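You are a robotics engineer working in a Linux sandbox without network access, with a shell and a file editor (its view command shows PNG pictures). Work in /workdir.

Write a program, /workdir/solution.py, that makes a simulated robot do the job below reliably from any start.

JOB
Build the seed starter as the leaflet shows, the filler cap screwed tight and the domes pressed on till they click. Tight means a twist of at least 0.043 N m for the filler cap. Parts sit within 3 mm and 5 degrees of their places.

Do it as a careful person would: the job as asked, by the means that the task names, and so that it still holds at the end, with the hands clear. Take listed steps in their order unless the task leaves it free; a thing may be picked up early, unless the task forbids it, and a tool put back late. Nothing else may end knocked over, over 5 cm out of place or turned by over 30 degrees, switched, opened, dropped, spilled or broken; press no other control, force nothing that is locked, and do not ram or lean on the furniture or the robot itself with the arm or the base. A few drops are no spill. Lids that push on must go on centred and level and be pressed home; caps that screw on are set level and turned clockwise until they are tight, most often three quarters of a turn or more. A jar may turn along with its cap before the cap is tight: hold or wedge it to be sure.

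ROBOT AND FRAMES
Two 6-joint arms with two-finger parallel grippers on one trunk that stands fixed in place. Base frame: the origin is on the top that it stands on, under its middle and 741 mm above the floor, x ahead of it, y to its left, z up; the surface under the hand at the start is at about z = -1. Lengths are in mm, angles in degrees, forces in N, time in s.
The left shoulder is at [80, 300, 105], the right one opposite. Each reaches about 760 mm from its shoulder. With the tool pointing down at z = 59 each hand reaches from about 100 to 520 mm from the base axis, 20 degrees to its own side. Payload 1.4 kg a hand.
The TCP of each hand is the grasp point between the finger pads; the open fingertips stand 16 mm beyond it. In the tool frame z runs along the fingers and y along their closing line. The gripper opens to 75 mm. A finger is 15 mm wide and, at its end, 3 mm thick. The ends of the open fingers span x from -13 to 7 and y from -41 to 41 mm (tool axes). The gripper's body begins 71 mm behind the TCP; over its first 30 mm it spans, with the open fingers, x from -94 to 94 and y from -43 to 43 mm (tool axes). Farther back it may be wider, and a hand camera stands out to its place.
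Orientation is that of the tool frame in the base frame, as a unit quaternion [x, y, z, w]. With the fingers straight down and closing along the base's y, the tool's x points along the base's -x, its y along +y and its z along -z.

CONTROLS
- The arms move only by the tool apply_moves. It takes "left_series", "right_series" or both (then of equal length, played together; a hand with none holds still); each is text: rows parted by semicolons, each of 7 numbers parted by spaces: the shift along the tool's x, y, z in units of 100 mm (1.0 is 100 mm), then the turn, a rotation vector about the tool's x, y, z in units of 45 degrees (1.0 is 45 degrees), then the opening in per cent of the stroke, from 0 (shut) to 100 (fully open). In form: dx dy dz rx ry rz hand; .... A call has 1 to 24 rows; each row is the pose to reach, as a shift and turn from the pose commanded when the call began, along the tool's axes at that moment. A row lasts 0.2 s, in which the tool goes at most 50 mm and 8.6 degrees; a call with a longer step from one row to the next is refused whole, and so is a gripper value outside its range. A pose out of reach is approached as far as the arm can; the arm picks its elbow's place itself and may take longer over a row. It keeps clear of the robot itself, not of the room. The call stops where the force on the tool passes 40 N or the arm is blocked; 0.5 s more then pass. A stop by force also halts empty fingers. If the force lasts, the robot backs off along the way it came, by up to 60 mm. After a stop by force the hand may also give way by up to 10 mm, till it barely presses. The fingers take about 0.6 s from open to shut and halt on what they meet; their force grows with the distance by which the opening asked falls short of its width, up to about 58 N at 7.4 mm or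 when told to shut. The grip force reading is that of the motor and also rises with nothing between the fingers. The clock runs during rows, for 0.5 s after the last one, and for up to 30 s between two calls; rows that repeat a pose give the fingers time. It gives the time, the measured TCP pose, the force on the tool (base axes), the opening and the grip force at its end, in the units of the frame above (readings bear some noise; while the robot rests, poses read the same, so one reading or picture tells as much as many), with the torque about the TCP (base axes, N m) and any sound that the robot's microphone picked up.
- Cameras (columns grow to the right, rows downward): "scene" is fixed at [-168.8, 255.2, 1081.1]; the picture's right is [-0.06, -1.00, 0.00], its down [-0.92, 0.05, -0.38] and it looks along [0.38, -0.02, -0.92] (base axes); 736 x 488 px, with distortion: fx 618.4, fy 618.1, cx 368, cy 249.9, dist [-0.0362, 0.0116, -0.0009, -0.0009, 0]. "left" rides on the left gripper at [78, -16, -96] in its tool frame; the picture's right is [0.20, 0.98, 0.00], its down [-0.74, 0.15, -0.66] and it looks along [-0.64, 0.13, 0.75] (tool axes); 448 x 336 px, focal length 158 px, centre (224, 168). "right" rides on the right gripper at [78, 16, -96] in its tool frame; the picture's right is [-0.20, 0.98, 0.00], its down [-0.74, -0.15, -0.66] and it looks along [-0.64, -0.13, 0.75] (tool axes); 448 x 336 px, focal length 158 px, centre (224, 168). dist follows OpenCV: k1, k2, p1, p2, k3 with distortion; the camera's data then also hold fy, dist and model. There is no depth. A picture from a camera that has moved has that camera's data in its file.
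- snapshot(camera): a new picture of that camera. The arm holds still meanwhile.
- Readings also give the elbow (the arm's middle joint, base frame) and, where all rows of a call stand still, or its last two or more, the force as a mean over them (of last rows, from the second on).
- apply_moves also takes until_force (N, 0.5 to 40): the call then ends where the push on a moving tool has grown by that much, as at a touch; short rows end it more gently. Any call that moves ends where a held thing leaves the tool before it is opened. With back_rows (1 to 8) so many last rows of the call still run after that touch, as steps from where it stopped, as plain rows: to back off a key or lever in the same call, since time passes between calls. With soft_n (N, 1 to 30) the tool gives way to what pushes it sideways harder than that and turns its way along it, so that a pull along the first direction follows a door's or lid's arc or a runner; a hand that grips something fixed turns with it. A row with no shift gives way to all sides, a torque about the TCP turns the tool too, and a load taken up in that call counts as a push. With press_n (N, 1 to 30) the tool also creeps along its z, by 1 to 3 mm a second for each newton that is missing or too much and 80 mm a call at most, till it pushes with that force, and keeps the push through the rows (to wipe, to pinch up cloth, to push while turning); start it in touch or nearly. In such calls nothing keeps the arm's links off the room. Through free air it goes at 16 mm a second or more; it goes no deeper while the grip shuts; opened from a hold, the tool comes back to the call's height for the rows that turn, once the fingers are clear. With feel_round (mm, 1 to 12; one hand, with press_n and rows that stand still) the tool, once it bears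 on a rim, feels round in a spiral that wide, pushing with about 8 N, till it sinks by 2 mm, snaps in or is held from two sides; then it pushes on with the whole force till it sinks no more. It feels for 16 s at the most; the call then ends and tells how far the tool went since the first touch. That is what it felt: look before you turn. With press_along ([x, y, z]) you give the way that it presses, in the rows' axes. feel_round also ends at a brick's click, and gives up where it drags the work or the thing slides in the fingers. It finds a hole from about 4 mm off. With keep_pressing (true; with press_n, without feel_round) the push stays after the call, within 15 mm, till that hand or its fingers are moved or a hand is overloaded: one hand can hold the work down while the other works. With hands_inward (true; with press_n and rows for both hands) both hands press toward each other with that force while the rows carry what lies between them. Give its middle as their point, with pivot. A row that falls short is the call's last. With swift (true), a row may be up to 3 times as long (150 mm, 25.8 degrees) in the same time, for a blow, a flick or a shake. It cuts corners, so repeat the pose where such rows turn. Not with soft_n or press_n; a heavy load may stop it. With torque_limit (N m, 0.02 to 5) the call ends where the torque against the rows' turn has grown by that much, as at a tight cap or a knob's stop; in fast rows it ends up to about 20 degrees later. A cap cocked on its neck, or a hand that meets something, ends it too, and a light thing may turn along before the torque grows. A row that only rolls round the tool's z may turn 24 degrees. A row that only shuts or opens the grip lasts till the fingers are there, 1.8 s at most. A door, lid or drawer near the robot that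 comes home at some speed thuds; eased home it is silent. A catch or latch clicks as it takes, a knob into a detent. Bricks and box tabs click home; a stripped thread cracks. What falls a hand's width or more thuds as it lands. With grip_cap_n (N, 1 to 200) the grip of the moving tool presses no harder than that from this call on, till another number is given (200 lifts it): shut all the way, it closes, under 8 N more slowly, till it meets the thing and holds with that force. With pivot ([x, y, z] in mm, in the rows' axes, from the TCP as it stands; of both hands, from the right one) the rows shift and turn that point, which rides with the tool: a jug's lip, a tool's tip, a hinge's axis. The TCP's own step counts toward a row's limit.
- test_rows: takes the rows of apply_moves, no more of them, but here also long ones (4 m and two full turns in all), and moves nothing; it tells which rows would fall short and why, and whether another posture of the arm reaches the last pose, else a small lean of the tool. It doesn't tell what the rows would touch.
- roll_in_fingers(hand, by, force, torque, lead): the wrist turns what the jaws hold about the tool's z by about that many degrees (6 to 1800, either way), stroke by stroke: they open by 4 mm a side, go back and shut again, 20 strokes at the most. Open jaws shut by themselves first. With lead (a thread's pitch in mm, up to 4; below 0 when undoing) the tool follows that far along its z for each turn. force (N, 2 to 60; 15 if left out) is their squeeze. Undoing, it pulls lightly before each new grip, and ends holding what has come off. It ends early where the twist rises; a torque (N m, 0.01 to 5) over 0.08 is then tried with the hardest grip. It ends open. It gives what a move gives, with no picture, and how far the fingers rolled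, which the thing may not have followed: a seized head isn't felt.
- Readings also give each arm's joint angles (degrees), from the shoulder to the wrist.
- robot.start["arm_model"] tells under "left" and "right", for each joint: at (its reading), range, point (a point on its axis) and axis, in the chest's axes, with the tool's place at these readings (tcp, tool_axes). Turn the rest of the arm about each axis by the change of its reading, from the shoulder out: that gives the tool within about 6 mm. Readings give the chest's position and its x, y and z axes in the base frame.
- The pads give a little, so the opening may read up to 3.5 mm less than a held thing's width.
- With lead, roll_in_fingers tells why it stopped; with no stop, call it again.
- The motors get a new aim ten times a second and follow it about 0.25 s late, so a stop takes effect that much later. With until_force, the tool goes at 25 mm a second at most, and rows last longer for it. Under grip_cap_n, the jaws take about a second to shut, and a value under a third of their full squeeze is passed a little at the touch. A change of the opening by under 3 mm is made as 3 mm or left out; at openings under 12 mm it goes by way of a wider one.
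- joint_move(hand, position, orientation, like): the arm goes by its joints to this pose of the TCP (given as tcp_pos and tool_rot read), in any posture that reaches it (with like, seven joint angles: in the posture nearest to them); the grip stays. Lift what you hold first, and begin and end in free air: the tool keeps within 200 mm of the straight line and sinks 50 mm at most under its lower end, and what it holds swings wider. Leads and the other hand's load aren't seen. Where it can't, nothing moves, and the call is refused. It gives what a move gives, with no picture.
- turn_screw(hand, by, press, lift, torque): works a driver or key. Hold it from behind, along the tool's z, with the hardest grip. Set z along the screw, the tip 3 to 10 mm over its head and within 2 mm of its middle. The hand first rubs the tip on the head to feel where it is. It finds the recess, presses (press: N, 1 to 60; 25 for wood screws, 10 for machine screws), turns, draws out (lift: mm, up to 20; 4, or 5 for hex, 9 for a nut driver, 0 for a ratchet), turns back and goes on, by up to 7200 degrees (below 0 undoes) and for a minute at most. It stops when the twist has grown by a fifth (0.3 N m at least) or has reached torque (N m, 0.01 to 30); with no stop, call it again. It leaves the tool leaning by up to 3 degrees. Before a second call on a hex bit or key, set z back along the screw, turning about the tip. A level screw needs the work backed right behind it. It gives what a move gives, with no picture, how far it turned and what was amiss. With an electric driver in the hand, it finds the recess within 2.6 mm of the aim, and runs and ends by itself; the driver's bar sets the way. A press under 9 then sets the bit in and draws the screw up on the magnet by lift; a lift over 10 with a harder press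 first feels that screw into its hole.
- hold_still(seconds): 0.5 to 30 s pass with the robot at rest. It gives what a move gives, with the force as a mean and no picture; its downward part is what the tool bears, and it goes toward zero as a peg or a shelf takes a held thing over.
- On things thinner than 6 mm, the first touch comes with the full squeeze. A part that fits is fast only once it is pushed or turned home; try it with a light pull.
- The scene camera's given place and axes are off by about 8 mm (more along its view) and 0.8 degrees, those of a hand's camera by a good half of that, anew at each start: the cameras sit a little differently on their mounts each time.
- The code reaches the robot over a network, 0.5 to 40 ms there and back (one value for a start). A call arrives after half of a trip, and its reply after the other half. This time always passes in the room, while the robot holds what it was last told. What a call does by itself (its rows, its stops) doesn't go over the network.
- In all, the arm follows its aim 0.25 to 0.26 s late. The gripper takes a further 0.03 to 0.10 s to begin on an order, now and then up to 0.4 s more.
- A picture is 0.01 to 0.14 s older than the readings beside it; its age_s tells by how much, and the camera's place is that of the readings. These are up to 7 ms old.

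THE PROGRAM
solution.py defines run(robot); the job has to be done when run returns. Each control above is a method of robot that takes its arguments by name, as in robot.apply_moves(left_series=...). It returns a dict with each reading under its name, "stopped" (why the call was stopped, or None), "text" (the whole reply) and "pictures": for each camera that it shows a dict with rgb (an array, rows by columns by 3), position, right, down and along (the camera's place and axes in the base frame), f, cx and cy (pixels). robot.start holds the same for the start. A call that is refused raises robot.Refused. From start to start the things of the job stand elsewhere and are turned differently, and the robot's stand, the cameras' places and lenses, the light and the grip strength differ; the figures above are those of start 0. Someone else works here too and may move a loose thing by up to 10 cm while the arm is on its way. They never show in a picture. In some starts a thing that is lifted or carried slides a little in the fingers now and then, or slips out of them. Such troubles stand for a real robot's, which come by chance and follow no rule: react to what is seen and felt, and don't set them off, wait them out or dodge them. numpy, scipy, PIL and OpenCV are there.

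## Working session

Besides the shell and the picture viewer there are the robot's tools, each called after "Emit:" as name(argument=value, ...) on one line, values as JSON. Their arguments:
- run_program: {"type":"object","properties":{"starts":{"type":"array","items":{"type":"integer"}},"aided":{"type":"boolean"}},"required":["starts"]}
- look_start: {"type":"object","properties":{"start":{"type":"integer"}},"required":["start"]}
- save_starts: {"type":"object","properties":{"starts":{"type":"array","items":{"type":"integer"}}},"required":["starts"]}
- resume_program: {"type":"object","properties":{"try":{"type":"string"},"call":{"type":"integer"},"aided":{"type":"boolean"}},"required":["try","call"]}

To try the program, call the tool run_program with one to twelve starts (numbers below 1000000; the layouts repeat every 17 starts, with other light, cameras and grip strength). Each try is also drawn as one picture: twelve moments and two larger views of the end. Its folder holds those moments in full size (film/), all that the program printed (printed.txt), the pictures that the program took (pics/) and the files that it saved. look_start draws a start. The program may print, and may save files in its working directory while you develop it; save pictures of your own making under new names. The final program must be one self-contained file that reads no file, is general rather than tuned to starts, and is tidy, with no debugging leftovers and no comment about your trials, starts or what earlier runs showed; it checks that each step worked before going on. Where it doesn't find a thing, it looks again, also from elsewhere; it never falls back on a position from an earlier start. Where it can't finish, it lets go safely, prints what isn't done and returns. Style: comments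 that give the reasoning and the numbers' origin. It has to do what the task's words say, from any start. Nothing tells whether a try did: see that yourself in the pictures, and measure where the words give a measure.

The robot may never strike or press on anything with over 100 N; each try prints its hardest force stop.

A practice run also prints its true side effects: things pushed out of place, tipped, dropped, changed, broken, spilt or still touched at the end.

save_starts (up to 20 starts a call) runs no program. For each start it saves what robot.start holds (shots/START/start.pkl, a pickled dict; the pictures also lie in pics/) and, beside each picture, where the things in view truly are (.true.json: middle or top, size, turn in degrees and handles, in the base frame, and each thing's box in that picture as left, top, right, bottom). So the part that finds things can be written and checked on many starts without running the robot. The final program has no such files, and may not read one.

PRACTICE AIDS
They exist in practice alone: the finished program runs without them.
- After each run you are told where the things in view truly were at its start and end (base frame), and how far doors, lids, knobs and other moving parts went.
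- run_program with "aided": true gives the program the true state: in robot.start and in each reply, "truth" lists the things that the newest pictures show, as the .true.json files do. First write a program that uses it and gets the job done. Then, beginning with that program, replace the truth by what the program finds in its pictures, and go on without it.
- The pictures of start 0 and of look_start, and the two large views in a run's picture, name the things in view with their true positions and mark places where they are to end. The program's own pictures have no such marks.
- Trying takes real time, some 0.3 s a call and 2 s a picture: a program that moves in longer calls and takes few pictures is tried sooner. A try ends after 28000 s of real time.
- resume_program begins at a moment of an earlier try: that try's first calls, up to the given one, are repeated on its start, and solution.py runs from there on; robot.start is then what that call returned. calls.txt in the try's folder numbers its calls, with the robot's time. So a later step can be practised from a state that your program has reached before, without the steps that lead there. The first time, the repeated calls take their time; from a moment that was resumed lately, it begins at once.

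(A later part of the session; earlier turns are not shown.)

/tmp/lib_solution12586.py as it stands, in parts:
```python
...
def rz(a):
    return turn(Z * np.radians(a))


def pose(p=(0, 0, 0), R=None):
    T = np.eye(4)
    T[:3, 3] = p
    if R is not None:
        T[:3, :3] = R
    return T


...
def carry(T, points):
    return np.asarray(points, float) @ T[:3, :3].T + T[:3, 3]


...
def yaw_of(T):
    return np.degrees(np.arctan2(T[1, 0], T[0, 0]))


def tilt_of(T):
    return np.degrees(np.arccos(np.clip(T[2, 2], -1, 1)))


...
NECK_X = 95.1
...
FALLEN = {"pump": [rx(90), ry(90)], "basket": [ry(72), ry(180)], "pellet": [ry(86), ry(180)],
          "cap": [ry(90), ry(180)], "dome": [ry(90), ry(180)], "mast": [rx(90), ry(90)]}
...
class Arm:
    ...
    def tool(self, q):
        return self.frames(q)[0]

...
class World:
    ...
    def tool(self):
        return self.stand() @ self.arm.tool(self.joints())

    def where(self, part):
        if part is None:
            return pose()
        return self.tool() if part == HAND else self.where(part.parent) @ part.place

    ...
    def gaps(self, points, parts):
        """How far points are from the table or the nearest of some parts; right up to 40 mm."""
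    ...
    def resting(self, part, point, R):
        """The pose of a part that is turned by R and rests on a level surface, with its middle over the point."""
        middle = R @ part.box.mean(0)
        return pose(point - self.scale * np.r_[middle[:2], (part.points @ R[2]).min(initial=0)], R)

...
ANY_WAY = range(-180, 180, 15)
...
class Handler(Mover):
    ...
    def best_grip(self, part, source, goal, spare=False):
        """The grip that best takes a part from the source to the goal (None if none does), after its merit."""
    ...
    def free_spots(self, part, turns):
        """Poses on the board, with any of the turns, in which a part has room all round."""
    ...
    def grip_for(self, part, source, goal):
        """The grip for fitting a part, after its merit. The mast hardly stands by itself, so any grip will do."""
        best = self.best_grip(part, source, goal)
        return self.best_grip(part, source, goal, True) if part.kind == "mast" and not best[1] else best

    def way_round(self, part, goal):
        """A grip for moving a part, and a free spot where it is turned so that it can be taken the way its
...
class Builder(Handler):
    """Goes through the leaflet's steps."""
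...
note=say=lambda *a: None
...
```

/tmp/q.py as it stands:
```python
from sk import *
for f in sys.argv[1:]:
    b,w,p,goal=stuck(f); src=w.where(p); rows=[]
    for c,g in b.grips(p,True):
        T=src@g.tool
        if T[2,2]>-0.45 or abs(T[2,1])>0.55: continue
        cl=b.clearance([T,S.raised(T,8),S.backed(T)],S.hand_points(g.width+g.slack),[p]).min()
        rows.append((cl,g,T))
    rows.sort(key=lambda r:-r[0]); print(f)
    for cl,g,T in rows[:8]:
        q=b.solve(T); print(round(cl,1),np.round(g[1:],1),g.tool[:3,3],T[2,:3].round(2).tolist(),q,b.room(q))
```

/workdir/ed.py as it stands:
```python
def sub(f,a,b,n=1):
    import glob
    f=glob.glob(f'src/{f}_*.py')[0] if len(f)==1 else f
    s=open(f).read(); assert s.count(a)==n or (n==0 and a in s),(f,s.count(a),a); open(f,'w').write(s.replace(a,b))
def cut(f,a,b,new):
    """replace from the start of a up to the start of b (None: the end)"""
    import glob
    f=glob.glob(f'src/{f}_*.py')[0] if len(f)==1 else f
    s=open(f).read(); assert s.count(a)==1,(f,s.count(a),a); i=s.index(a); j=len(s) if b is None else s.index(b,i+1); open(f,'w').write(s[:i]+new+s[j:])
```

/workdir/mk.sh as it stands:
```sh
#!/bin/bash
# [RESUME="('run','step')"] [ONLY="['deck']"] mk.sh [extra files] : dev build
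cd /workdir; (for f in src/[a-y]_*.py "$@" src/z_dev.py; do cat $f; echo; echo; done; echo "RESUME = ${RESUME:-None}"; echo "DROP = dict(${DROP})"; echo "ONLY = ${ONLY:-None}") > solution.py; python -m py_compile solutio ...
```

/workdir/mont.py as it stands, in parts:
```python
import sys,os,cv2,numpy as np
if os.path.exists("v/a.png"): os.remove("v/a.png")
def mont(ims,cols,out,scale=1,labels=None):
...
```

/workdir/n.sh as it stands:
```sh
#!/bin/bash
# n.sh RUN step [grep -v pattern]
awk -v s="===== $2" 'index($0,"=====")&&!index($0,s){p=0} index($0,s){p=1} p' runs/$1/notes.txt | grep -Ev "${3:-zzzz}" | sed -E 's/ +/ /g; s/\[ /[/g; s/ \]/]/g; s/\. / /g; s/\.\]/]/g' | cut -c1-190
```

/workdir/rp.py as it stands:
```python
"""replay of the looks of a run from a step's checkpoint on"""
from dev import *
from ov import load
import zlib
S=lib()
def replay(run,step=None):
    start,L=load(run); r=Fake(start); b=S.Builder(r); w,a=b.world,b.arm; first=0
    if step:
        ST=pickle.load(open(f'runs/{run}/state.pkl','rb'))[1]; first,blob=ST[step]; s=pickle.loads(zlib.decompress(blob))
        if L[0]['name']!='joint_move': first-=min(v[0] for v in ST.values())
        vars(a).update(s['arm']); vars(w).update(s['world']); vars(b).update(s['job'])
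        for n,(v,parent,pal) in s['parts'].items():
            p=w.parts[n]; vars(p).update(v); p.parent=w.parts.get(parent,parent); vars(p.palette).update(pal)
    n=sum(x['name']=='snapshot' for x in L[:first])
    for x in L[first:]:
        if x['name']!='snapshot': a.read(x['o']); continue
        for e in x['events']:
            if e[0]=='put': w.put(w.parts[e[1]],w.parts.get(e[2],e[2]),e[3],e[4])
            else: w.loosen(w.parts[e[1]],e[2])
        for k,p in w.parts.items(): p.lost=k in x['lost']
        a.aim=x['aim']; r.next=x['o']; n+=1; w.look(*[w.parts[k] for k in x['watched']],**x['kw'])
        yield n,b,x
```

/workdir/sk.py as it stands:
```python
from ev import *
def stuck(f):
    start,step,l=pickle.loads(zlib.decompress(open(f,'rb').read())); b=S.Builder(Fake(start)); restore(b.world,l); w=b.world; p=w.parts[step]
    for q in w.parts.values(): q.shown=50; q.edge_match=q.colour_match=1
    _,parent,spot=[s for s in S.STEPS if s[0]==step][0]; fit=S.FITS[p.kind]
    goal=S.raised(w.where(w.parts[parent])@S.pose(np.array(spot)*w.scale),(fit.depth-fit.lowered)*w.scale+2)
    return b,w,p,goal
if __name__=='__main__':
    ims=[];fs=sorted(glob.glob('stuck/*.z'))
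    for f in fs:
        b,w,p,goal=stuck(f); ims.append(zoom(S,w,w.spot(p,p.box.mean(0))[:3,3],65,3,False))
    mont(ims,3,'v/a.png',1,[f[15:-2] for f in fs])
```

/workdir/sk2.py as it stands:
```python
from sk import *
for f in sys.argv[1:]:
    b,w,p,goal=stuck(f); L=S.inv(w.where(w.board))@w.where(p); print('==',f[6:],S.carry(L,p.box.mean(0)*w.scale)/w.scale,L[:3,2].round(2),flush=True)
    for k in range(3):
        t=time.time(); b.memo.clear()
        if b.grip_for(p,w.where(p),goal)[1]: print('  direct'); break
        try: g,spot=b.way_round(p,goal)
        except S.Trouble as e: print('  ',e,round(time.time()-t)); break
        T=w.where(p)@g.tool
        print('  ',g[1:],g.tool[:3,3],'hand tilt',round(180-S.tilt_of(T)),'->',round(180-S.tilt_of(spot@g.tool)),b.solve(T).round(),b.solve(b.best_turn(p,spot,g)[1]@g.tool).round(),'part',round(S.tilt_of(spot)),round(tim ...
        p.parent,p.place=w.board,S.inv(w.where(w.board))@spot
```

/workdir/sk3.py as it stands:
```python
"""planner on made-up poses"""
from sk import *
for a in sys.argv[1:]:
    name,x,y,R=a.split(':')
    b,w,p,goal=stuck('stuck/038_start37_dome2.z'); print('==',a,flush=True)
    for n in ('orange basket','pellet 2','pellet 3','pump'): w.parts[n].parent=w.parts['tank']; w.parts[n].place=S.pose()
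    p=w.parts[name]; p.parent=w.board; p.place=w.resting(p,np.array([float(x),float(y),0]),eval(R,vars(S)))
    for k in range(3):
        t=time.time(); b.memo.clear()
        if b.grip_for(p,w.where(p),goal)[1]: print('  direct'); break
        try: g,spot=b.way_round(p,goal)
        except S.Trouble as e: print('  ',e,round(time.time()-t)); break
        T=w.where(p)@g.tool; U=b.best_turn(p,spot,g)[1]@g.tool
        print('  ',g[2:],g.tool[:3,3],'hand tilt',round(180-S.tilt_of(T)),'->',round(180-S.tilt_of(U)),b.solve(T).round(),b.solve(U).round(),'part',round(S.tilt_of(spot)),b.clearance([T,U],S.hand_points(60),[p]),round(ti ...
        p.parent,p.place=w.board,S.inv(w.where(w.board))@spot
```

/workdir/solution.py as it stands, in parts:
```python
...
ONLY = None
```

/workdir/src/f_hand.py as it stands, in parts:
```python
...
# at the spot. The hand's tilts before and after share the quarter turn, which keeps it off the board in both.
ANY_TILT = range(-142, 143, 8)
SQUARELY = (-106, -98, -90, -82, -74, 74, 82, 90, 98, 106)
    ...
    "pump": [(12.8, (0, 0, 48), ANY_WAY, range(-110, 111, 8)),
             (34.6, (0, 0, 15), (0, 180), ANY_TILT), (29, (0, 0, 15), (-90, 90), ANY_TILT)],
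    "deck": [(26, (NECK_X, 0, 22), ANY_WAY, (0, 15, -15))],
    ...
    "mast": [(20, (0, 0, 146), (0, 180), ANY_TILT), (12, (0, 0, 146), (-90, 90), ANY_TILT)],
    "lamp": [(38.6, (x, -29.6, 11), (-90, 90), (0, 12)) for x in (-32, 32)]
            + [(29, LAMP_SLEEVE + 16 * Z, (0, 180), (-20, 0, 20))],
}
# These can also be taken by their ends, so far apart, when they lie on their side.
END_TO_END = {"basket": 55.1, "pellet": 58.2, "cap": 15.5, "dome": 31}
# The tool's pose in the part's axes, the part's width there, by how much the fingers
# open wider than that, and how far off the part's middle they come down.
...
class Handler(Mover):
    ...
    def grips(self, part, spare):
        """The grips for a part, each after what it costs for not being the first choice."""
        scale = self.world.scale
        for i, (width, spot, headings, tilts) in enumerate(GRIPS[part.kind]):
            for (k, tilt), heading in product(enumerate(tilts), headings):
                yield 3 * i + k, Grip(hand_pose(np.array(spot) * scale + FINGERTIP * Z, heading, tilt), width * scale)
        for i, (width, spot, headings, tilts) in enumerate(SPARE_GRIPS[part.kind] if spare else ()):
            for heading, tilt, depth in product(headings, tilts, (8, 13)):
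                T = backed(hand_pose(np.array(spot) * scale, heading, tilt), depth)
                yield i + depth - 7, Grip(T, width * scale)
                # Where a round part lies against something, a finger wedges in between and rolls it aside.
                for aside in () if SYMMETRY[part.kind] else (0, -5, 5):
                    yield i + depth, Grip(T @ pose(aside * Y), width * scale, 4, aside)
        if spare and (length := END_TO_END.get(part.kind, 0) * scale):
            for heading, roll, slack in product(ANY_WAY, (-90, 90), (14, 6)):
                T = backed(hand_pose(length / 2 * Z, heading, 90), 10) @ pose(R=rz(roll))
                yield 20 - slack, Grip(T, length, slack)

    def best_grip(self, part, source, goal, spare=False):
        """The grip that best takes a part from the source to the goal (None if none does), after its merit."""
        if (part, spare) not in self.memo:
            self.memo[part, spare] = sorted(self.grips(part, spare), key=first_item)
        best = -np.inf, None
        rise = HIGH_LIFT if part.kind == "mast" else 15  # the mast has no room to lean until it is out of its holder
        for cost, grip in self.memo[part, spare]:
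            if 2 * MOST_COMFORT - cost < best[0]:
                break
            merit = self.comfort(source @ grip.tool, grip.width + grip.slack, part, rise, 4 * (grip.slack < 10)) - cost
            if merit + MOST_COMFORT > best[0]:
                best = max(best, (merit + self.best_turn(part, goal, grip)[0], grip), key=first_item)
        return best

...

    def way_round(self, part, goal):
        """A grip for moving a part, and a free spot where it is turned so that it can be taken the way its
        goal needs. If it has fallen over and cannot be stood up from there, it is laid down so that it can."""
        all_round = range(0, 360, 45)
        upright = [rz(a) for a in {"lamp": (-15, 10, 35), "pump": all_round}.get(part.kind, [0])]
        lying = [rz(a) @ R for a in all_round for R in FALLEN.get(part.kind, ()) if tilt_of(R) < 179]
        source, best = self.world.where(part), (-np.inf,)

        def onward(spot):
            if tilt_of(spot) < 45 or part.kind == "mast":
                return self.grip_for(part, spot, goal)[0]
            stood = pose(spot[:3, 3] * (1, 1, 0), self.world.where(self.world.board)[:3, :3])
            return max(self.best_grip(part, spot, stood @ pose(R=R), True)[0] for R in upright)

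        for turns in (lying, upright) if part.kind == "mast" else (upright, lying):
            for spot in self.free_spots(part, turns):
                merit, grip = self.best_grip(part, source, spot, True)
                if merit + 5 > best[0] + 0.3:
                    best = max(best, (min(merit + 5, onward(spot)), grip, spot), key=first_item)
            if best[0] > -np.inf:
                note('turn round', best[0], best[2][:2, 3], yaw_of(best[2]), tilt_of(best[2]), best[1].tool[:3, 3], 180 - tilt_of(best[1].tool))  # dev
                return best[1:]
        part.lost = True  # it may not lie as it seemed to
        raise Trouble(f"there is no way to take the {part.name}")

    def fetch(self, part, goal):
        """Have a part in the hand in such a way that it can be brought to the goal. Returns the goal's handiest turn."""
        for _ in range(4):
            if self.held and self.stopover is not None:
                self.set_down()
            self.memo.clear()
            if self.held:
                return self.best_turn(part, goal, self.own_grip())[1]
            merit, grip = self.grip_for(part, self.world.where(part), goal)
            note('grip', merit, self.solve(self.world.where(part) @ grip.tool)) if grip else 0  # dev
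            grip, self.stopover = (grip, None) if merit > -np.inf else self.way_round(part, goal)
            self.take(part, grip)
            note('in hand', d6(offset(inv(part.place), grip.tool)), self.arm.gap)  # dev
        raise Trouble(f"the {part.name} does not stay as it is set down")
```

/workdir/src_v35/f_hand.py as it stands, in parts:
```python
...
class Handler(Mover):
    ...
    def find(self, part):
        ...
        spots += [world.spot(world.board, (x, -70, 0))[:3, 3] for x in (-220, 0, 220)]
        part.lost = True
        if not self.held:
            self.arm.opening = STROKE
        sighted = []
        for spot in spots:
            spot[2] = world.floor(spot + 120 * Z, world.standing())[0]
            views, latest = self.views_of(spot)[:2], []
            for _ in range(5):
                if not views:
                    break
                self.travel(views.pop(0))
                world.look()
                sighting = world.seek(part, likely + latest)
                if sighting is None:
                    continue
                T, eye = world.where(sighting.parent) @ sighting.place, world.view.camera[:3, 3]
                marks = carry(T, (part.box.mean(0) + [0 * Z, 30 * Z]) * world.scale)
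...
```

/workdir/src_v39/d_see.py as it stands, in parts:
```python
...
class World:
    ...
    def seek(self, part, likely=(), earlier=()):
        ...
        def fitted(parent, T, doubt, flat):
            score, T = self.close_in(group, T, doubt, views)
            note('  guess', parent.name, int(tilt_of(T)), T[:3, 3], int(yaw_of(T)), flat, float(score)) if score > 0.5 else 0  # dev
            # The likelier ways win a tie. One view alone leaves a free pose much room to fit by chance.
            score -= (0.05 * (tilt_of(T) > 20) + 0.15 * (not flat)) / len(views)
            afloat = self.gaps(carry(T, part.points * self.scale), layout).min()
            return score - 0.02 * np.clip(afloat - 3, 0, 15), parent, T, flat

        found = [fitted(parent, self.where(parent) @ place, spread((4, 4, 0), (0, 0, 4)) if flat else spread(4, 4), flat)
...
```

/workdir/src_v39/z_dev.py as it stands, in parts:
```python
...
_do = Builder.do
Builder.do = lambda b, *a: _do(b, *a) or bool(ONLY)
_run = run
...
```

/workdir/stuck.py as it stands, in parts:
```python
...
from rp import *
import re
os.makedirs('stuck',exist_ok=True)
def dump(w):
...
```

```bash
cd /workdir && cat > /tmp/e.py <<'E'
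from ed import *
cut('f','# These can also be taken by their ends','# The tool\'s pose in the part\'s axes','')
cut('f','        if spare and (length := END_TO_END','\n    def best_grip','')
sub('f','''(34.6, (0, 0, 15), (0, 180), ANY_TILT), (29, (0, 0, 15), (-90, 90), ANY_TILT)]''','''(34.6, (0, 0, 15), (0, 180), SQUARELY), (29, (0, 0, 15), (-90, 90), SQUARELY)]''')
sub('d','''            afloat = self.gaps(carry(T, part.points * self.scale), layout).min()
            return score - 0.02 * np.clip(afloat - 3, 0, 15), parent, T, flat
''','''            # It can neither float nor reach into the table.
            points = carry(T, part.points * self.scale)
            amiss = max(self.gaps(points, layout).min(), -self.gaps(points, ()).min())
            return score - 0.02 * np.clip(amiss - 3, 0, 15), parent, T, flat
''')
sub('z','''Builder.do = lambda b, *a: _do(b, *a) or bool(ONLY)''','''FAILED = set()
def _dev_do(b, name, parent, spot):
    if parent not in FAILED and _do(b, name, parent, spot): return True
    FAILED.add(name)
    return bool(ONLY) and not b.held
Builder.do = _dev_do''')
E
PYTHONPATH=. python /tmp/e.py && ./mk.sh && sed -n '88,104p' src/f_hand.py; export OMP_NUM_THREADS=1 OPENBLAS_NUM_THREADS=1; sed -i 's/^if os.path.exists("v\/a.png"): os.remove("v\/a.png")/try: os.remove("v\/a.png")\nexcept OSError: pass/' mont.py; (timeout 570 python ev.py eps/035*.z eps/024*.z > /tmp/a.txt 2>&1 &  timeout 570 python ev.py eps/027*.z eps/025*.z eps/023*.z > /tmp/b.txt 2>&1; wait); cat /tmp/a.txt /tmp/b.txt | cut -c1-130
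```

```text
    def grips(self, part, spare):
        """The grips for a part, each after what it costs for not being the first choice."""
        scale = self.world.scale
        for i, (width, spot, headings, tilts) in enumerate(GRIPS[part.kind]):
            for (k, tilt), heading in product(enumerate(tilts), headings):
                yield 3 * i + k, Grip(hand_pose(np.array(spot) * scale + FINGERTIP * Z, heading, tilt), width * scale)
        for i, (width, spot, headings, tilts) in enumerate(SPARE_GRIPS[part.kind] if spare else ()):
            for heading, tilt, depth in product(headings, tilts, (8, 13)):
                T = backed(hand_pose(np.array(spot) * scale, heading, tilt), depth)
                yield i + depth - 7, Grip(T, width * scale)
                # Where a round part lies against something, a finger wedges in between and rolls it aside.
                for aside in () if SYMMETRY[part.kind] else (0, -5, 5):
                    yield i + depth, Grip(T @ pose(aside * Y), width * scale, 4, aside)

    def best_grip(self, part, source, goal, spare=False):
        """The grip that best takes a part from the source to the goal (None if none does), after its merit."""
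== eps/035_start59.z deck
21 L e  5.3 tilt   0/  0 F 1.29 [1.39]  |   0s
22 L e  4.8 tilt   0/  0 F 1.21 [1.3]  |  e  5.0 tilt   0/  0 F 1.24 [1.37, 1.3] 6s
23   e  4.7 tilt   0/  0 F 1.15 [1.23]  |  e  4.8 tilt   0/  0 F 1.21 [1.36, 1.3, 1.24] 8s
24   e  5.1 tilt   0/  0 F 1.08 [1.16]  |  e  4.8 tilt   0/  0 F 1.14 [1.3, 1.24, 1.15] 8s
25   e 29.2 tilt   0/  0 F 1.18 [1.23]  |  e 59.8 tilt   0/  0 F 0.82 [1.09, 0.7, 0.65] 7s
== eps/035_start59.z deck
26 L e  0.9 tilt   0/  0 F 1.39 [1.45]  |   0s
27 L e  0.7 tilt   0/  0 F 1.24 [1.31]  |  e  0.9 tilt   0/  0 F 1.32 [1.44, 1.29] 6s
28   e  0.8 tilt   0/  0 F 1.25 [1.32]  |  e  0.7 tilt   0/  0 F 1.29 [1.44, 1.3, 1.28] 7s
29   e  1.2 tilt   0/  0 F 1.19 [1.24]  |  e  0.7 tilt   0/  0 F 1.21 [1.3, 1.29, 1.23] 8s
30   e  0.7 tilt   0/  0 F 1.17 [1.23]  |  e  0.7 tilt   0/  0 F 1.19 [1.29, 1.23, 1.23] 7s
== eps/035_start62.z pellet 1
69 L e128.7 tilt   0/  0 F 1.07 [1.07]  |   0s
70 L e128.6 tilt   0/  0 F 1.00 [1.0]  |  e128.5 tilt   0/  0 F 1.03 [1.06, 1.0] 2s
71   None  |  None 3s
72   e128.5 tilt   0/  0 F 0.91 [0.9]  |   0s
73   e128.7 tilt   0/  0 F 1.15 [1.14]  |  e128.7 tilt   0/  0 F 1.03 [0.9, 1.14] 2s
== eps/035_start63.z purple basket
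54 L e  3.4 tilt  27/ 27 n 0.92 [1.11]  |   0s
55 L e  8.2 tilt   0/ 27 F 1.08 [1.08]  |  e  2.9 tilt  27/ 27 n 1.03 [1.13, 1.14] 4s
56 L e  9.2 tilt   0/ 27 F 1.05 [1.05]  |  e  3.0 tilt  27/ 27 n 1.05 [1.13, 1.14, 1.08] 5s
57   None  |  None 1s
58   e 42.0 tilt  72/ 27 F 0.74 [0.8]  |   0s
59   e 33.0 tilt 155/ 27 n 1.01 [1.2]  |  e  2.6 tilt  28/ 27 n 0.96 [1.02, 1.09] 3s
== eps/035_start63.z purple basket
104 L e  2.2 tilt  72/ 73 F 1.07 [1.12]  |   0s
105 L e  1.8 tilt  72/ 73 F 1.04 [1.09]  |  e  2.2 tilt  72/ 73 F 1.07 [1.12, 1.07] 3s
106 L e  1.7 tilt  72/ 73 F 0.99 [1.03]  |  e  1.6 tilt  72/ 73 F 1.06 [1.11, 1.07, 1.03] 4s
107 L e  1.8 tilt  72/ 73 F 1.07 [1.12]  |  e  1.6 tilt  72/ 73 F 1.06 [1.07, 1.03, 1.11] 4s
108 L e  1.6 tilt  72/ 73 F 0.98 [1.03]  |  e  1.6 tilt  72/ 73 F 1.04 [1.03, 1.11, 1.03] 4s
109   e  9.2 tilt  72/ 73 F 0.92 [0.95]  |  e  1.6 tilt  72/ 73 F 1.03 [1.12, 1.02, 0.86] 3s
110   None  |  None 1s
111   e  3.0 tilt  72/ 73 F 1.11 [1.16]  |   0s
== eps/035_start64.z deck
25 L e 87.3 tilt   0/  0 F 0.57 [0.57]  |   0s
26 L e 75.5 tilt   0/  0 F 0.82 [0.82]  |  e  1.2 tilt   4/  0 n 1.02 [1.05, 1.21] 5s
27 L e 81.0 tilt   0/  0 F 0.70 [0.7]  |  e  1.1 tilt   0/  0 n 1.11 [1.23, 1.29, 1.22] 8s
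28 L e 61.2 tilt   4/  0 n 0.77 [0.97]  |  e  1.1 tilt   0/  0 n 1.11 [1.28, 1.21, 1.26] 8s
29 L e  0.9 tilt   0/  0 n 0.94 [1.18]  |  e  1.1 tilt   0/  0 n 1.07 [1.22, 1.26, 1.18] 8s
30 L e  1.0 tilt   0/  0 n 0.98 [1.22]  |  e  1.0 tilt   0/  0 n 1.07 [1.27, 1.18, 1.2] 8s
31 L e  1.4 tilt   0/  0 n 0.97 [1.22]  |  e  1.3 tilt   1/  0 n 1.06 [1.18, 1.21, 1.22] 7s
32 L e  2.0 tilt   2/  0 n 1.08 [1.31]  |  e  1.1 tilt   0/  0 n 1.08 [1.21, 1.16, 1.28] 8s
33 L e  1.8 tilt   1/  0 n 1.03 [1.26]  |  e  1.1 tilt   0/  0 n 1.10 [1.16, 1.28, 1.24] 7s
34 L e  1.3 tilt   1/  0 n 0.99 [1.22]  |  e  1.1 tilt   0/  0 n 1.09 [1.28, 1.24, 1.19] 8s
35 L e  1.0 tilt   2/  0 n 1.10 [1.29]  |  e  1.5 tilt   1/  0 n 1.12 [1.25, 1.2, 1.29] 8s
36 L e  0.9 tilt   0/  0 n 1.00 [1.23]  |  e  1.5 tilt   1/  0 n 1.10 [1.2, 1.3, 1.21] 7s
37 L e  1.7 tilt   1/  0 n 1.04 [1.28]  |  e  1.1 tilt   1/  0 n 1.12 [1.29, 1.21, 1.25] 7s
38   e  1.8 tilt   1/  0 n 1.00 [1.23]  |  e  1.1 tilt   1/  0 n 1.08 [1.22, 1.23, 1.19] 8s
39   e  0.9 tilt   0/  0 F 1.13 [1.2]  |  e  0.8 tilt   0/  0 F 1.11 [1.2, 1.19, 1.21] 8s
40   e  0.8 tilt   0/  0 F 1.07 [1.15]  |  e  0.8 tilt   0/  0 F 1.10 [1.2, 1.21, 1.15] 7s
== eps/024_start34.z pump
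11 L None  |   0s
12 L None  |   0s
13 L e  9.8 tilt  18/ 19 n 0.57 [0.67]  |   0s
14 L e 11.3 tilt  16/ 19 n 0.56 [0.7]  |  e  1.4 tilt  17/ 19 n 0.56 [0.64, 0.62] 5s
15 L e 11.6 tilt   0/ 19 F 0.61 [0.61]  |  e  1.1 tilt  18/ 19 n 0.59 [0.64, 0.63, 0.65] 8s
16 L None  |  None 5s
17 L None  |   0s
18 L None  |   0s
19 L None  |   0s
20 L e 11.6 tilt   0/ 19 F 0.59 [0.59]  |   0s
21 L None  |  None 6s
22 L None  |   0s
23 L None  |   0s
24 L None  |   0s
25 L e 11.1 tilt   0/ 19 F 0.61 [0.6]  |   0s
26 L e 11.7 tilt  15/ 19 n 0.57 [0.72]  |  e  1.7 tilt  16/ 19 n 0.55 [0.65, 0.61] 5s
27   e  4.1 tilt  19/ 19 n 0.57 [0.72]  |  e  1.0 tilt  18/ 19 n 0.60 [0.65, 0.61, 0.71] 6s
28   e  4.3 tilt  21/ 19 n 0.58 [0.77]  |  e  1.7 tilt  19/ 19 n 0.63 [0.6, 0.69, 0.72] 6s
== eps/024_start34.z deck
38 L e  3.4 tilt  51/ 52 n 0.93 [1.13]  |   0s
39 L e  3.8 tilt  51/ 52 n 0.94 [1.14]  |  e  3.2 tilt  51/ 52 n 1.03 [1.13, 1.13] 6s
40   e  4.1 tilt  51/ 52 n 0.87 [1.07]  |  e  3.6 tilt  51/ 52 n 1.03 [1.12, 1.12, 1.06] 9s
41   e  3.5 tilt  52/ 52 n 0.90 [1.09]  |  e  3.7 tilt  51/ 52 n 1.02 [1.11, 1.06, 1.09] 9s
42   e  3.7 tilt  52/ 52 n 0.93 [1.12]  |  e  3.7 tilt  52/ 52 n 1.02 [1.04, 1.09, 1.11] 8s
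== eps/024_start35.z pump
11 L e  1.1 tilt   0/  0 F 1.02 [1.02]  |   0s
12 L e  0.5 tilt   0/  0 F 1.07 [1.07]  |  e  0.7 tilt   0/  0 F 1.03 [1.02, 1.04] 4s
13   e  1.0 tilt   0/  0 F 1.07 [1.07]  |  e  0.6 tilt   0/  0 F 1.04 [1.02, 1.04, 1.06] 8s
14   e  0.9 tilt   0/  0 F 1.06 [1.06]  |  e  0.8 tilt   0/  0 F 1.05 [1.04, 1.07, 1.05] 8s
== eps/024_start35.z deck
24 L e111.4 tilt   0/  0 F 0.65 [0.61]  |   0s
25 L e  0.8 tilt   1/  0 n 1.16 [1.4]  |  e  0.5 tilt   1/  0 n 1.18 [1.3, 1.39] 5s
26   e  1.0 tilt   1/  0 n 1.09 [1.33]  |  e  0.9 tilt   0/  0 n 1.20 [1.33, 1.39, 1.33] 7s
27   e  0.7 tilt   1/  0 n 1.05 [1.29]  |  e  0.9 tilt   1/  0 n 1.19 [1.39, 1.33, 1.3] 7s
== eps/024_start35.z yellow basket
37 L None  |   0s
38 L None  |   0s
39 L None  |   0s
40 L e  1.0 tilt  72/ 73 F 0.90 [0.95]  |   0s
== eps/027_start43.z dome 1
86 L e129.5 tilt   0/  0 F 1.54 [1.54]  |   0s
87 L e129.6 tilt   0/  0 F 1.42 [1.42]  |  e129.6 tilt   0/  0 F 1.48 [1.53, 1.41] 2s
88   None  |  None 3s
89   e128.9 tilt   0/  0 F 1.13 [1.13]  |   0s
90   e129.4 tilt   0/  0 F 1.44 [1.43]  |  e129.6 tilt   9/  0 n 1.38 [1.1, 1.55] 1s
== eps/027_start46.z orange basket
58 L e  3.0 tilt   0/  0 F 1.20 [1.2]  |   0s
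59 L e  2.7 tilt   0/  0 F 1.20 [1.2]  |  e  2.9 tilt   0/  0 F 1.19 [1.19, 1.19] 4s
60   None  |  None 2s
61   None  |   0s
62   e  3.0 tilt   0/  0 F 1.17 [1.17]  |   0s
== eps/027_start52.z purple basket
46 L e 12.9 tilt   0/  0 F 1.22 [1.22]  |   0s
47 L e 13.0 tilt   0/  0 F 1.22 [1.22]  |  e 13.2 tilt   0/  0 F 1.22 [1.22, 1.21] 4s
48   None  |  None 2s
49   e 36.9 tilt  72/  0 F 0.77 [0.81]  |   0s
50   e 13.0 tilt   0/  0 F 1.20 [1.2]  |  e 12.7 tilt   0/  0 F 1.12 [0.57, 1.2] 3s
== eps/025_start41.z deck
18 L e  1.6 tilt   0/  0 F 1.27 [1.36]  |   0s
19 L e  1.8 tilt   0/  0 F 1.24 [1.34]  |  e  1.5 tilt   0/  0 F 1.25 [1.36, 1.33] 6s
20   e  2.2 tilt   0/  0 F 1.09 [1.18]  |  e  1.8 tilt   0/  0 F 1.17 [1.33, 1.33, 1.17] 8s
21   e  1.9 tilt   0/  0 F 1.04 [1.14]  |  e  2.0 tilt   0/  0 F 1.11 [1.32, 1.18, 1.13] 8s
== eps/023_start32.z deck
18 L e  0.5 tilt   0/  0 F 1.37 [1.46]  |   0s
19 L e  0.7 tilt   0/  0 F 1.31 [1.4]  |  e  0.6 tilt   0/  0 F 1.33 [1.45, 1.39] 5s
20   e  0.9 tilt   0/  0 F 1.22 [1.31]  |  e  0.9 tilt   0/  0 F 1.28 [1.45, 1.39, 1.31] 8s
21   e  1.1 tilt   0/  0 F 1.19 [1.28]  |  e  0.8 tilt   0/  0 F 1.23 [1.38, 1.31, 1.28] 8s
```

```bash
cd /workdir && rm -rf src_v40 && cp -r src src_v40 && ONLY="['deck','basket','pellet','dome']" DROP="**{'purple basket':'any','orange basket':'any','pellet 1':'any','pellet 2':'any','dome 1':'any'}" ./mk.sh && tail -3 solution.py
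```

```text
RESUME = None
DROP = dict(**{'purple basket':'any','orange basket':'any','pellet 1':'any','pellet 2':'any','dome 1':'any'})
ONLY = ['deck','basket','pellet','dome']
```

Emit:
run_program(starts=[36,39], aided=true)

```text
start 36: the program ran to its end; ended at 1031 s after 491 calls; force stops 0; side effects: none; picture: runs/040_start36/film.png
truly, at the start (base frame, mm): mini pump middle [179.0, 608.0, 35.0], turned -86.0 degrees; pod deck middle [205.0, 419.0, 19.0], turned -86.0 degrees; yellow pod basket middle [207.0, 234.0, 32.0], turned -86.0 degrees; peat pellet middle [302.0, 241.0, 32.0], turned -86.0 degrees; purple pod basket middle [212.0, 168.0, 32.0], turned -86.0 degrees; peat pellet middle [307.0, 175.0, 32.0], turned -86.0 degrees; orange pod basket middle [217.0, 102.0, 32.0], turned -86.0 degrees; peat pellet middle [312.0, 109.0, 32.0], turned -86.0 degrees; lamp mast middle [379.0, 623.0, 103.0], turned -86.0 degrees; lamp head middle [272.0, 708.0, 17.0], turned -176.0 degrees; filler cap middle [269.0, 615.0, 10.0], turned -86.0 degrees; pod dome middle [397.0, 248.0, 18.0], turned -86.0 degrees; pod dome middle [401.0, 182.0, 18.0], turned -86.0 degrees; pod dome middle [406.0, 116.0, 18.0], turned -86.0 degrees; planter tank middle [360.0, 431.0, 40.0], turned -86.0 degrees; potting board middle [293.0, 426.0, 19.0], turned -86.0 degrees
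truly, at the end (base frame, mm): mini pump middle [179.0, 608.0, 35.0], turned -86.0 degrees; pod deck middle [349.0, 429.0, 87.0], turned -86.0 degrees; yellow pod basket middle [342.0, 516.0, 70.0], turned -71.0 degrees; peat pellet middle [342.0, 516.0, 76.0], turned 5.0 degrees; purple pod basket middle [347.0, 455.0, 70.0], turned 68.0 degrees; peat pellet middle [347.0, 454.0, 76.0], turned -27.0 degrees; orange pod basket middle [350.0, 395.0, 70.0], turned 79.0 degrees; peat pellet middle [351.0, 394.0, 76.0], turned -29.0 degrees; lamp mast middle [379.0, 623.0, 103.0], turned -86.0 degrees; lamp head middle [272.0, 708.0, 17.0], turned -176.0 degrees; filler cap middle [269.0, 615.0, 10.0], turned -86.0 degrees; pod dome middle [342.0, 516.0, 107.0], turned 49.0 degrees; pod dome middle [347.0, 455.0, 107.0], turned 67.0 degrees; pod dome middle [350.0, 395.0, 107.0], turned -101.0 degrees; linen napkin middle [353.0, -92.0, 10.0], its own corners [[373.0, -76.0, -6.0], [397.0, -173.0, -3.0], [417.0, -166.0, 15.0], [356.0, 41.0, -6.0]], 28% lying open; guest tray leaflet middle [602.0, -103.0, 126.0], turned -86.0 degrees
[89] dropping purple basket 0.49
purple basket: let fall for practice
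purple basket: the fingers have closed to 32 mm, not 30 mm
purple basket: the fingers have closed to 32 mm, not 30 mm
[199] dropping orange basket 0.75
orange basket: let fall for practice
[246] dropping pellet 1 0.50
pellet 1: let fall for practice
[304] dropping pellet 2 0.42
pellet 2: let fall for practice
[387] dropping dome 1 0.11
dome 1: let fall for practice
The seed starter is built.
491 calls 140 pics 1341 s cpu 172

start 39: the program ran to its end; ended at 930 s after 415 calls; force stops 0; side effects: none; picture: runs/040_start39/film.png
truly, at the start (base frame, mm): mini pump middle [147.0, 551.0, 38.0], turned -85.0 degrees; pod deck middle [173.0, 371.0, 23.0], turned -85.0 degrees; yellow pod basket middle [177.0, 194.0, 36.0], turned -85.0 degrees; peat pellet middle [267.0, 202.0, 35.0], turned -85.0 degrees; purple pod basket middle [182.0, 131.0, 36.0], turned -85.0 degrees; peat pellet middle [273.0, 139.0, 35.0], turned -85.0 degrees; orange pod basket middle [188.0, 69.0, 36.0], turned -85.0 degrees; peat pellet middle [278.0, 76.0, 35.0], turned -85.0 degrees; lamp head middle [234.0, 648.0, 21.0], turned -175.0 degrees; pod dome middle [358.0, 209.0, 22.0], turned -85.0 degrees; pod dome middle [363.0, 147.0, 22.0], turned -85.0 degrees; pod dome middle [368.0, 84.0, 22.0], turned -85.0 degrees; planter tank middle [321.0, 384.0, 43.0], turned -85.0 degrees; seed starter leaflet middle [521.0, 427.0, 132.0], turned -85.0 degrees; potting board middle [257.0, 378.0, 23.0], turned -85.0 degrees; linen napkin middle [322.0, -139.0, 16.0], its own corners [[342.0, -123.0, 0.0], [367.0, -219.0, 2.0], [388.0, -212.0, 20.0], [324.0, -6.0, 0.0]], 28% lying open
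truly, at the end (base frame, mm): mini pump middle [147.0, 551.0, 38.0], turned -85.0 degrees; pod deck middle [310.0, 382.0, 88.0], turned -85.0 degrees; yellow pod basket middle [302.0, 465.0, 72.0], turned 50.0 degrees; peat pellet middle [301.0, 465.0, 77.0], turned -44.0 degrees; purple pod basket middle [308.0, 406.0, 72.0], turned 37.0 degrees; peat pellet middle [308.0, 405.0, 77.0], turned 45.0 degrees; orange pod basket middle [326.0, 172.0, 34.0], turned -99.0 degrees; peat pellet middle [278.0, 76.0, 35.0], turned -85.0 degrees; lamp mast middle [337.0, 567.0, 103.0], turned -85.0 degrees; lamp head middle [234.0, 648.0, 21.0], turned -175.0 degrees; filler cap middle [232.0, 558.0, 15.0], turned -85.0 degrees; pod dome middle [302.0, 465.0, 108.0], turned -55.0 degrees; pod dome middle [308.0, 406.0, 108.0], turned 65.0 degrees; pod dome middle [368.0, 84.0, 22.0], turned -85.0 degrees; linen napkin middle [322.0, -139.0, 16.0], its own corners [[342.0, -123.0, 0.0], [367.0, -219.0, 2.0], [388.0, -212.0, 20.0], [324.0, -6.0, 0.0]], 28% lying open; guest tray leaflet middle [571.0, -147.0, 132.0], turned -85.0 degrees
[77] dropping purple basket 0.15
purple basket: let fall for practice
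[127] dropping orange basket 0.44
orange basket: let fall for practice
orange basket: there is no way to take the orange basket
orange basket: there is no way to take the orange basket
orange basket: there is no way to take the orange basket
orange basket: there is no way to take the orange basket
orange basket: there is no way to take the orange basket
orange basket: there is no way to take the orange basket
orange basket: there is no way to take the orange basket
[223] dropping pellet 1 0.60
pellet 1: let fall for practice
[266] dropping pellet 2 0.36
pellet 2: let fall for practice
[335] dropping dome 1 0.55
dome 1: let fall for practice
The seed starter is built.
415 calls 124 pics 1104 s cpu 153
```

```bash
cd /workdir && ./n.sh 040_start36 'purple basket' 'guess|settle|at deck' | cut -c1-150 | sed -n '10,48p'; echo; ./n.sh 040_start39 'orange basket' 'guess|settle|at deck' | cut -c1-150 | sed -n '10,24p'; export OMP_NUM_THREADS=1 OPENBLAS_NUM_THREADS=1; python stuck.py '040_start39:orange basket'; PYTHONPATH=.:$PYTHONPATH python /tmp/q.py stuck/040*
```

```text
[91] EXTRA apply_moves {'heard': 'thud'}
[92] purple basket: let fall for practice
[94] ===== purple basket call 94
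[96] look#26 0.81 pellet 1:47/0.24/0.74 dome 1:32/0.24/0.61
[96] sighted 0 board [362 278.9 19.9] 71 93 True
[98] look#27 0.79 pellet 1:48/0.21/0.78 dome 1:46/0.24/0.59
[98] sighted 1 tank [361.8 279.1 20.1] 71 94 True
[100] look#28 0.89 | err [0.7 -0.6 -0.6] true 357 276 23 tilt 73 yaw -53
[103] look#29 0.84 pellet 1:48/0.21/0.87 | err [0.7 -0.4 -0.7] true 357 276 23 tilt 73 yaw -53
[103] turn round 33.69 [188.2 484.5] 94.33 72.00 [-12.6 -3.4 18] 90.00
[106] look#30 0.79 pellet 1:79/0.26/0.85 dome 1:24/0.24/0.64 | err [0.5 -0.2 -0.7] true 357 276 23 tilt 73 yaw -53
[106] at purple basket 73.70 0.71 0.98
[108] look#31 0.78 pellet 1:78/0.24/0.86 | err [0.6 -0 -0.8] true 357 276 23 tilt 73 yaw -53
[108] at purple basket 79.10 0.72 0.99
[110] purple basket: the fingers have closed to 32 mm, not 30 mm
[112] ===== purple basket call 112
[114] look#32 0.89 | err [-0.4 4 0.2] true 358 272 22 tilt 74 yaw -40
[117] look#33 0.84 pellet 1:48/0.22/0.86 | err [-0.4 4 0.3] true 358 272 22 tilt 74 yaw -40
[117] turn round 29.99 [169 490.6] 49.32 72.00 [-12.4 -3.3 16.2] 98.00
[120] realign purple basket 0.62 0.88 1.02 [1.7 -0.5 -0.3 1.1 3 -3.6]
[120] look#34 0.80 pellet 1:74/0.42/0.89 | err [0.9 1.2 0.2] true 358 272 22 tilt 74 yaw -40
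[120] at purple basket 66.01 0.77 0.95
[122] look#35 0.78 pellet 1:66/0.42/0.89 | err [0.9 1.1 0] true 358 272 22 tilt 74 yaw -40
[122] at purple basket 65.72 0.83 0.96
[124] purple basket: the fingers have closed to 32 mm, not 30 mm
[126] ===== purple basket call 126
[129] look#36 0.88 | err [0.9 1.1 -1] true 358 272 23 tilt 73 yaw -37
[132] look#37 0.85 pellet 1:48/0.25/0.81 | err [0.3 0.8 -0.7] true 358 272 23 tilt 73 yaw -37
[132] turn round 24.67 [169 490.7] 49.32 72.00 [-8.9 2.8 19.1] 82.00
[134] look#38 0.79 pellet 1:74/0.20/0.85 dome 1:23/0.16/0.67 | err [0.3 0.7 -0.7] true 358 272 23 tilt 73 yaw -37
[134] at purple basket 65.81 0.71 0.99
[136] look#39 0.79 pellet 1:75/0.18/0.87 dome 1:22/0.19/0.66 | err [0.1 -0.2 0.3] true 358 273 22 tilt 74 yaw -41
[136] at purple basket 61.97 0.74 0.97
[140] realign purple basket 0.51 0.00 0.98 [3.9 -0.6 2.5 -0.9 5.9 2.6]
[140] look#40 0.79 purple basket:63/0.84/0.99 pellet 1:68/0.15/0.80 dome 1:39/0.20/0.61 | err [-0.7 -0.7 0.6] true 362 279 77 tilt 79 yaw -51
[140] in hand [0.4 -5.1 -4.7 1.2 -5.6 0.1] 32.20
[143] look#41 0.88 purple basket:63/0.77/0.89 | err [-0.6 -0.5 -0.2] true 182 508 37 tilt 73 yaw 6
[147] turn round 37.78 [233.4 674.5] -85.62 0.02 [-6.6 1.8 48.2] 58.00
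[149] look#42 0.91 | err [-0.4 0.2 -0.9] true 182 507 23 tilt 73 yaw 6

[130] orange basket: let fall for practice
[132] ===== orange basket call 132
[134] look#40 0.78 pellet 1:50/0.24/0.77
[134] sighted 0 board [316.9 174.8 26.4] 179 -161 True
[136] look#41 0.86 tank:34/0.94/0.26 pellet 1:45/0.27/0.74
[136] sighted 1 board [316.8 174.9 26.4] 179 -163 True
[139] look#42 0.88 | err [2.5 0.2 -0.7] true 327 173 34 tilt 180 yaw -99
[142] look#43 0.86 | err [2.6 0.3 -0.8] true 327 173 34 tilt 180 yaw -99
[142] orange basket: there is no way to take the orange basket
[144] ===== orange basket call 144
[146] look#44 0.83 pellet 1:53/0.22/0.77
[146] sighted 0 board [316.8 174.8 26.3] 179 16 True
[148] look#45 0.81
[148] sighted 1 board [316.7 174.5 26.3] 179 16 True
[150] look#46 0.88 | err [2.7 -0.2 -0.8] true 327 173 34 tilt 180 yaw -99
040_start39 orange basket 43 False
stuck/040_start39_orangebasket.z
0.2 [47.8  4.   5. ] [-9.  -2.8 31.9] [-0.62, -0.0, -0.79] [ 32.1  32.8  90.9  93.5 102.1 162.6] -40.300674516074196
-1.8 [47.8  4.  -5. ] [ 6.8  1.8 35.8] [-0.61, 0.0, -0.79] [  12.2   18.8  110.2   71.3   56.  -121.9] -8.137077065802004
-1.9 [47.8  4.   5. ] [-10.3  -2.4  33.1] [-0.72, -0.0, -0.69] [ 33.3  40.4  82.8 102.  103.5 165.3] -43.034634713541124
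-1.9 [47.8  4.  -5. ] [ 7.2  2.5 36.5] [-0.72, 0.0, -0.7] [   8.6   24.2  106.6   77.7   51.  -129.4] -15.666327171783507
-2.0 [47.8  4.  -5. ] [ 4.4 -8.3 31.9] [-0.62, 0.0, -0.79] [ 22.7 -16.4 147.   13.7  80.  -11.9] 21.721363249371443
-2.0 [47.8  4.   5. ] [-6.1 -3.6 35.8] [-0.62, -0.0, -0.79] [ 31.9  32.5  92.3  92.3 102.2 162.4] -40.16162316624937
-2.1 [47.8  4.  -5. ] [ 8.3  4.4 31.9] [-0.61, 0.0, -0.79] [  11.7   18.8  109.3   72.6   56.2 -122.5] -8.722179951205547
-2.2 [47.8  4.   5. ] [ 0.3 -9.4 31.9] [-0.62, -0.0, -0.79] [ 41.    7.3 122.   53.9 126.9  93.5] 28.76308538492738
```

```bash
cd /workdir && cat > /tmp/e.py <<'E'
from ed import *
cut('f','ANY_TILT = range(-142','    "lamp": [(38.6','''ANY_TILT = range(-174, 180, 8)
FROM_TOP = [tilt for tilt in ANY_TILT if abs(tilt) <= 110]
FROM_BOTTOM = [tilt for tilt in ANY_TILT if abs(tilt) >= 70]
SPARE_GRIPS = {
    "pump": [(12.8, (0, 0, 48), ANY_WAY, FROM_TOP),
             (34.6, (0, 0, 15), (0, 180), FROM_BOTTOM), (29, (0, 0, 15), (-90, 90), FROM_BOTTOM)],
    "deck": [(26, (NECK_X, 0, 22), ANY_WAY, (0, 15, -15))],
    "cap": [(35, (0, 0, z), ANY_WAY, ANY_TILT) for z in (11, 5)],
    "basket": [(50, (0, 0, 44), ANY_WAY, ANY_TILT), (33, (0, 0, 18), ANY_WAY, FROM_BOTTOM)],
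    "pellet": [(width, (0, 0, z), ANY_WAY, ANY_TILT) for width, z in ((28.3, 44), (28.3, 52), (26, 14))],
    "dome": [(49, (0, 0, z), ANY_WAY, ANY_TILT) for z in (14, 7)],
    "mast": [(20, (0, 0, 146), (0, 180), FROM_TOP), (12, (0, 0, 146), (-90, 90), FROM_TOP)],
''')
cut('f','    def way_round(','        part.lost = True  # it may not lie','''    def way_round(self, part, goal):
        """A grip for moving a part, and a free spot where it is turned so that it can be taken the way its goal needs.
        If it has fallen over and cannot be stood up from there, it is laid down, or just moved, to where it can go on."""
        world, all_round = self.world, range(0, 360, 45)
        upright = [rz(a) for a in {"lamp": (-15, 10, 35), "pump": all_round}.get(part.kind, [0])]
        lying = [rz(a) @ R for a in all_round for R in FALLEN.get(part.kind, ()) if tilt_of(R) < 135]
        upended = [R for R in FALLEN.get(part.kind, ()) if tilt_of(R) > 135]
        source, best = world.where(part), (-np.inf,)

        def onward(spot):
            if tilt_of(spot) < 45 or part.kind == "mast":
                return self.grip_for(part, spot, goal)[0]
            ground = pose(spot[:3, 3] * (1, 1, 0), world.where(world.board)[:3, :3])
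            return max(self.best_grip(part, spot, ground @ world.resting(part, 0 * Z, R), True)[0]
                       for R in (upright if tilt_of(spot) < 135 else lying))

        for turns in (lying, upright) if part.kind == "mast" else (upright, lying, upended):
            for spot in self.free_spots(part, turns):
                merit, grip = self.best_grip(part, source, spot, True)
                if merit + 5 > best[0] + 0.3:
                    best = max(best, (min(merit + 5, onward(spot)), grip, spot), key=first_item)
            if best[0] > -np.inf:
                note('turn round', best[0], best[2][:2, 3], yaw_of(best[2]), tilt_of(best[2]), best[1].tool[:3, 3], 180 - tilt_of(best[1].tool))  # dev
                return best[1:]
''')
sub('f','''        for _ in range(4):
            if self.held and self.stopover''','''        for _ in range(5):
            if self.held and self.stopover''')
E
PYTHONPATH=. python /tmp/e.py && ./mk.sh && export OMP_NUM_THREADS=1 OPENBLAS_NUM_THREADS=1; (timeout 570 python sk2.py stuck/040* stuck/039_start37* stuck/038_start3[67]*basket.z stuck/038_start37_pump.z > /tmp/a.txt 2>&1 &  timeout 570 python sk3.py 'dome 2:155:10:ry(180)' > /tmp/b.txt 2>&1; wait); cat /tmp/a.txt /tmp/b.txt | sed 's/np.float64//'
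```

```text
== 040_start39_orangebasket.z [220.   -0.9  27.6] [-0.  0. -1.]
   ((31.574473533117406), 14, 0) [-1.   1.   9.3] hand tilt 10 -> 10 [25. 26. 94. 72. 89.  2.] [-78.  31.  85.  75.  91.   2.] part 180 173 s 53112 151 MB
   ((31.574473533117406), 14, 0) [ 1.8 -6.6 13. ] hand tilt 58 -> 112 [-107.   39.   99.   76.   42.   47.] [-99.  -3. 139.  16.  46. -36.] part 72 62 s 9240 151 MB
   ((47.84011141381425), 14, 0) [-6.6 -1.8 46.3] hand tilt 19 -> 58 [-67.  34.  85.  72. 108.  -8.] [-67. -22. 156.  -8. 114.  15.] part 0 7 s 2592 151 MB
== 039_start37_orangebasket.z [149.8   6.8  19.8] [-0.8  0.6  0.3]
   ((31.31531794212291), 4, 0) [-7.3 -1.9 19.8] hand tilt 14 -> 14 [  12.   19.  109.   68.   92. -104.] [-84.  29.  92.  54.  78.  18.] part 72 7 s 1829 151 MB
   ((47.44745142745895), 14, 0) [-4.8  1.3 48.1] hand tilt 36 -> 38 [-64.   8. 122.  24. 117.  17.] [-87.  43.  79.  74.  56.  64.] part 0 6 s 1927 151 MB
  direct
== 038_start36_orangebasket.z [ 295.2 -100.1   29.7] [0.7 0.3 0.7]
   ((50.03234020071006), 4, 5) [-5.6  3.7 50.7] hand tilt 27 -> 34 [ 49.  25.  97.  71. 113.  20.] [-72.   7. 118.  21.  95.   5.] part 0 5 s 2522 151 MB
  direct
== 038_start37_orangebasket.z [153.4  10.4  19.9] [ 0.7 -0.7  0.3]
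   ((47.42443401913648), 4, 5) [-9.  -2.8 52. ] hand tilt 36 -> 38 [ 18.   7. 121.  49. 125.  58.] [-54.  14. 126.  76.  74.  23.] part 0 4 s 1488 151 MB
  direct
== 038_start37_pump.z [ 7.5 12.4 22.5] [-1.  0.  0.]
   ((12.164009609132707), 14, 0) [-7.7  2.1 45.6] hand tilt 15 -> 15 [-38.   8. 122.  39.  83.  58.] [-84.   4. 125.  38.  83.  58.] part 90 11 s 3187 151 MB
   ((12.164009609132707), 14, 0) [-6.8  0.  49.9] hand tilt 32 -> 58 [-92.  35.  95.  72.  67.  45.] [-95.  20. 108.  50.  33. -88.] part 0 2 s 569 151 MB
  direct
== dome 2:155:10:ry(180)
   (14, 0) [-5.2  1.4  0.7] hand tilt 42 -> 48 [ 24.  43.  89.  82. 118. -37.] [-39. -31. 157.  24. 129.  46.] part 90 [1.  6.5] 134 s 37946 141 MB
   (14, 0) [-5.9  1.6 18.4] hand tilt 42 -> 50 [-79.  37.  98.  82.  69.   5.] [-80. -17. 156.  -5.  69. -21.] part 0 [3.3 0.9] 9 s 3002 141 MB
  direct
```

```bash
cd /workdir && cat /tmp/late.py; grep ===== runs/040_start39/notes.txt | head; sed -n '128,134p' runs/040_start39/calls.txt | cut -c1-100; RESUME="('040_start39','orange basket')" ONLY="['orange basket']" ./mk.sh /tmp/late.py
```

```text
_fit0 = Builder.fit
def _late_fit(b, name, *a):
    if not hasattr(b, 'late'):
        b.late = True; b.arm.read(b.arm.robot.r.start); b.arm.aim = b.arm.q.copy(); b.arm.aim_known = False
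        b.arm.opening = STROKE; b.world.parts[name].lost = True
    return _fit0(b, name, *a)
Builder.fit = _late_fit
[15] ===== deck call 15
[45] ===== yellow basket call 45
[68] ===== purple basket call 68
[82] ===== purple basket call 82
[116] ===== orange basket call 116
[132] ===== orange basket call 132
[144] ===== orange basket call 144
[155] ===== orange basket call 155
[167] ===== orange basket call 167
[179] ===== orange basket call 179
128 247.4 s apply_moves
129 249.1 s apply_moves
130 253.7 s apply_moves
131 255.0 s apply_moves
132 257.7 s apply_moves
133 259.9 s apply_moves
134 259.9 s snapshot
```

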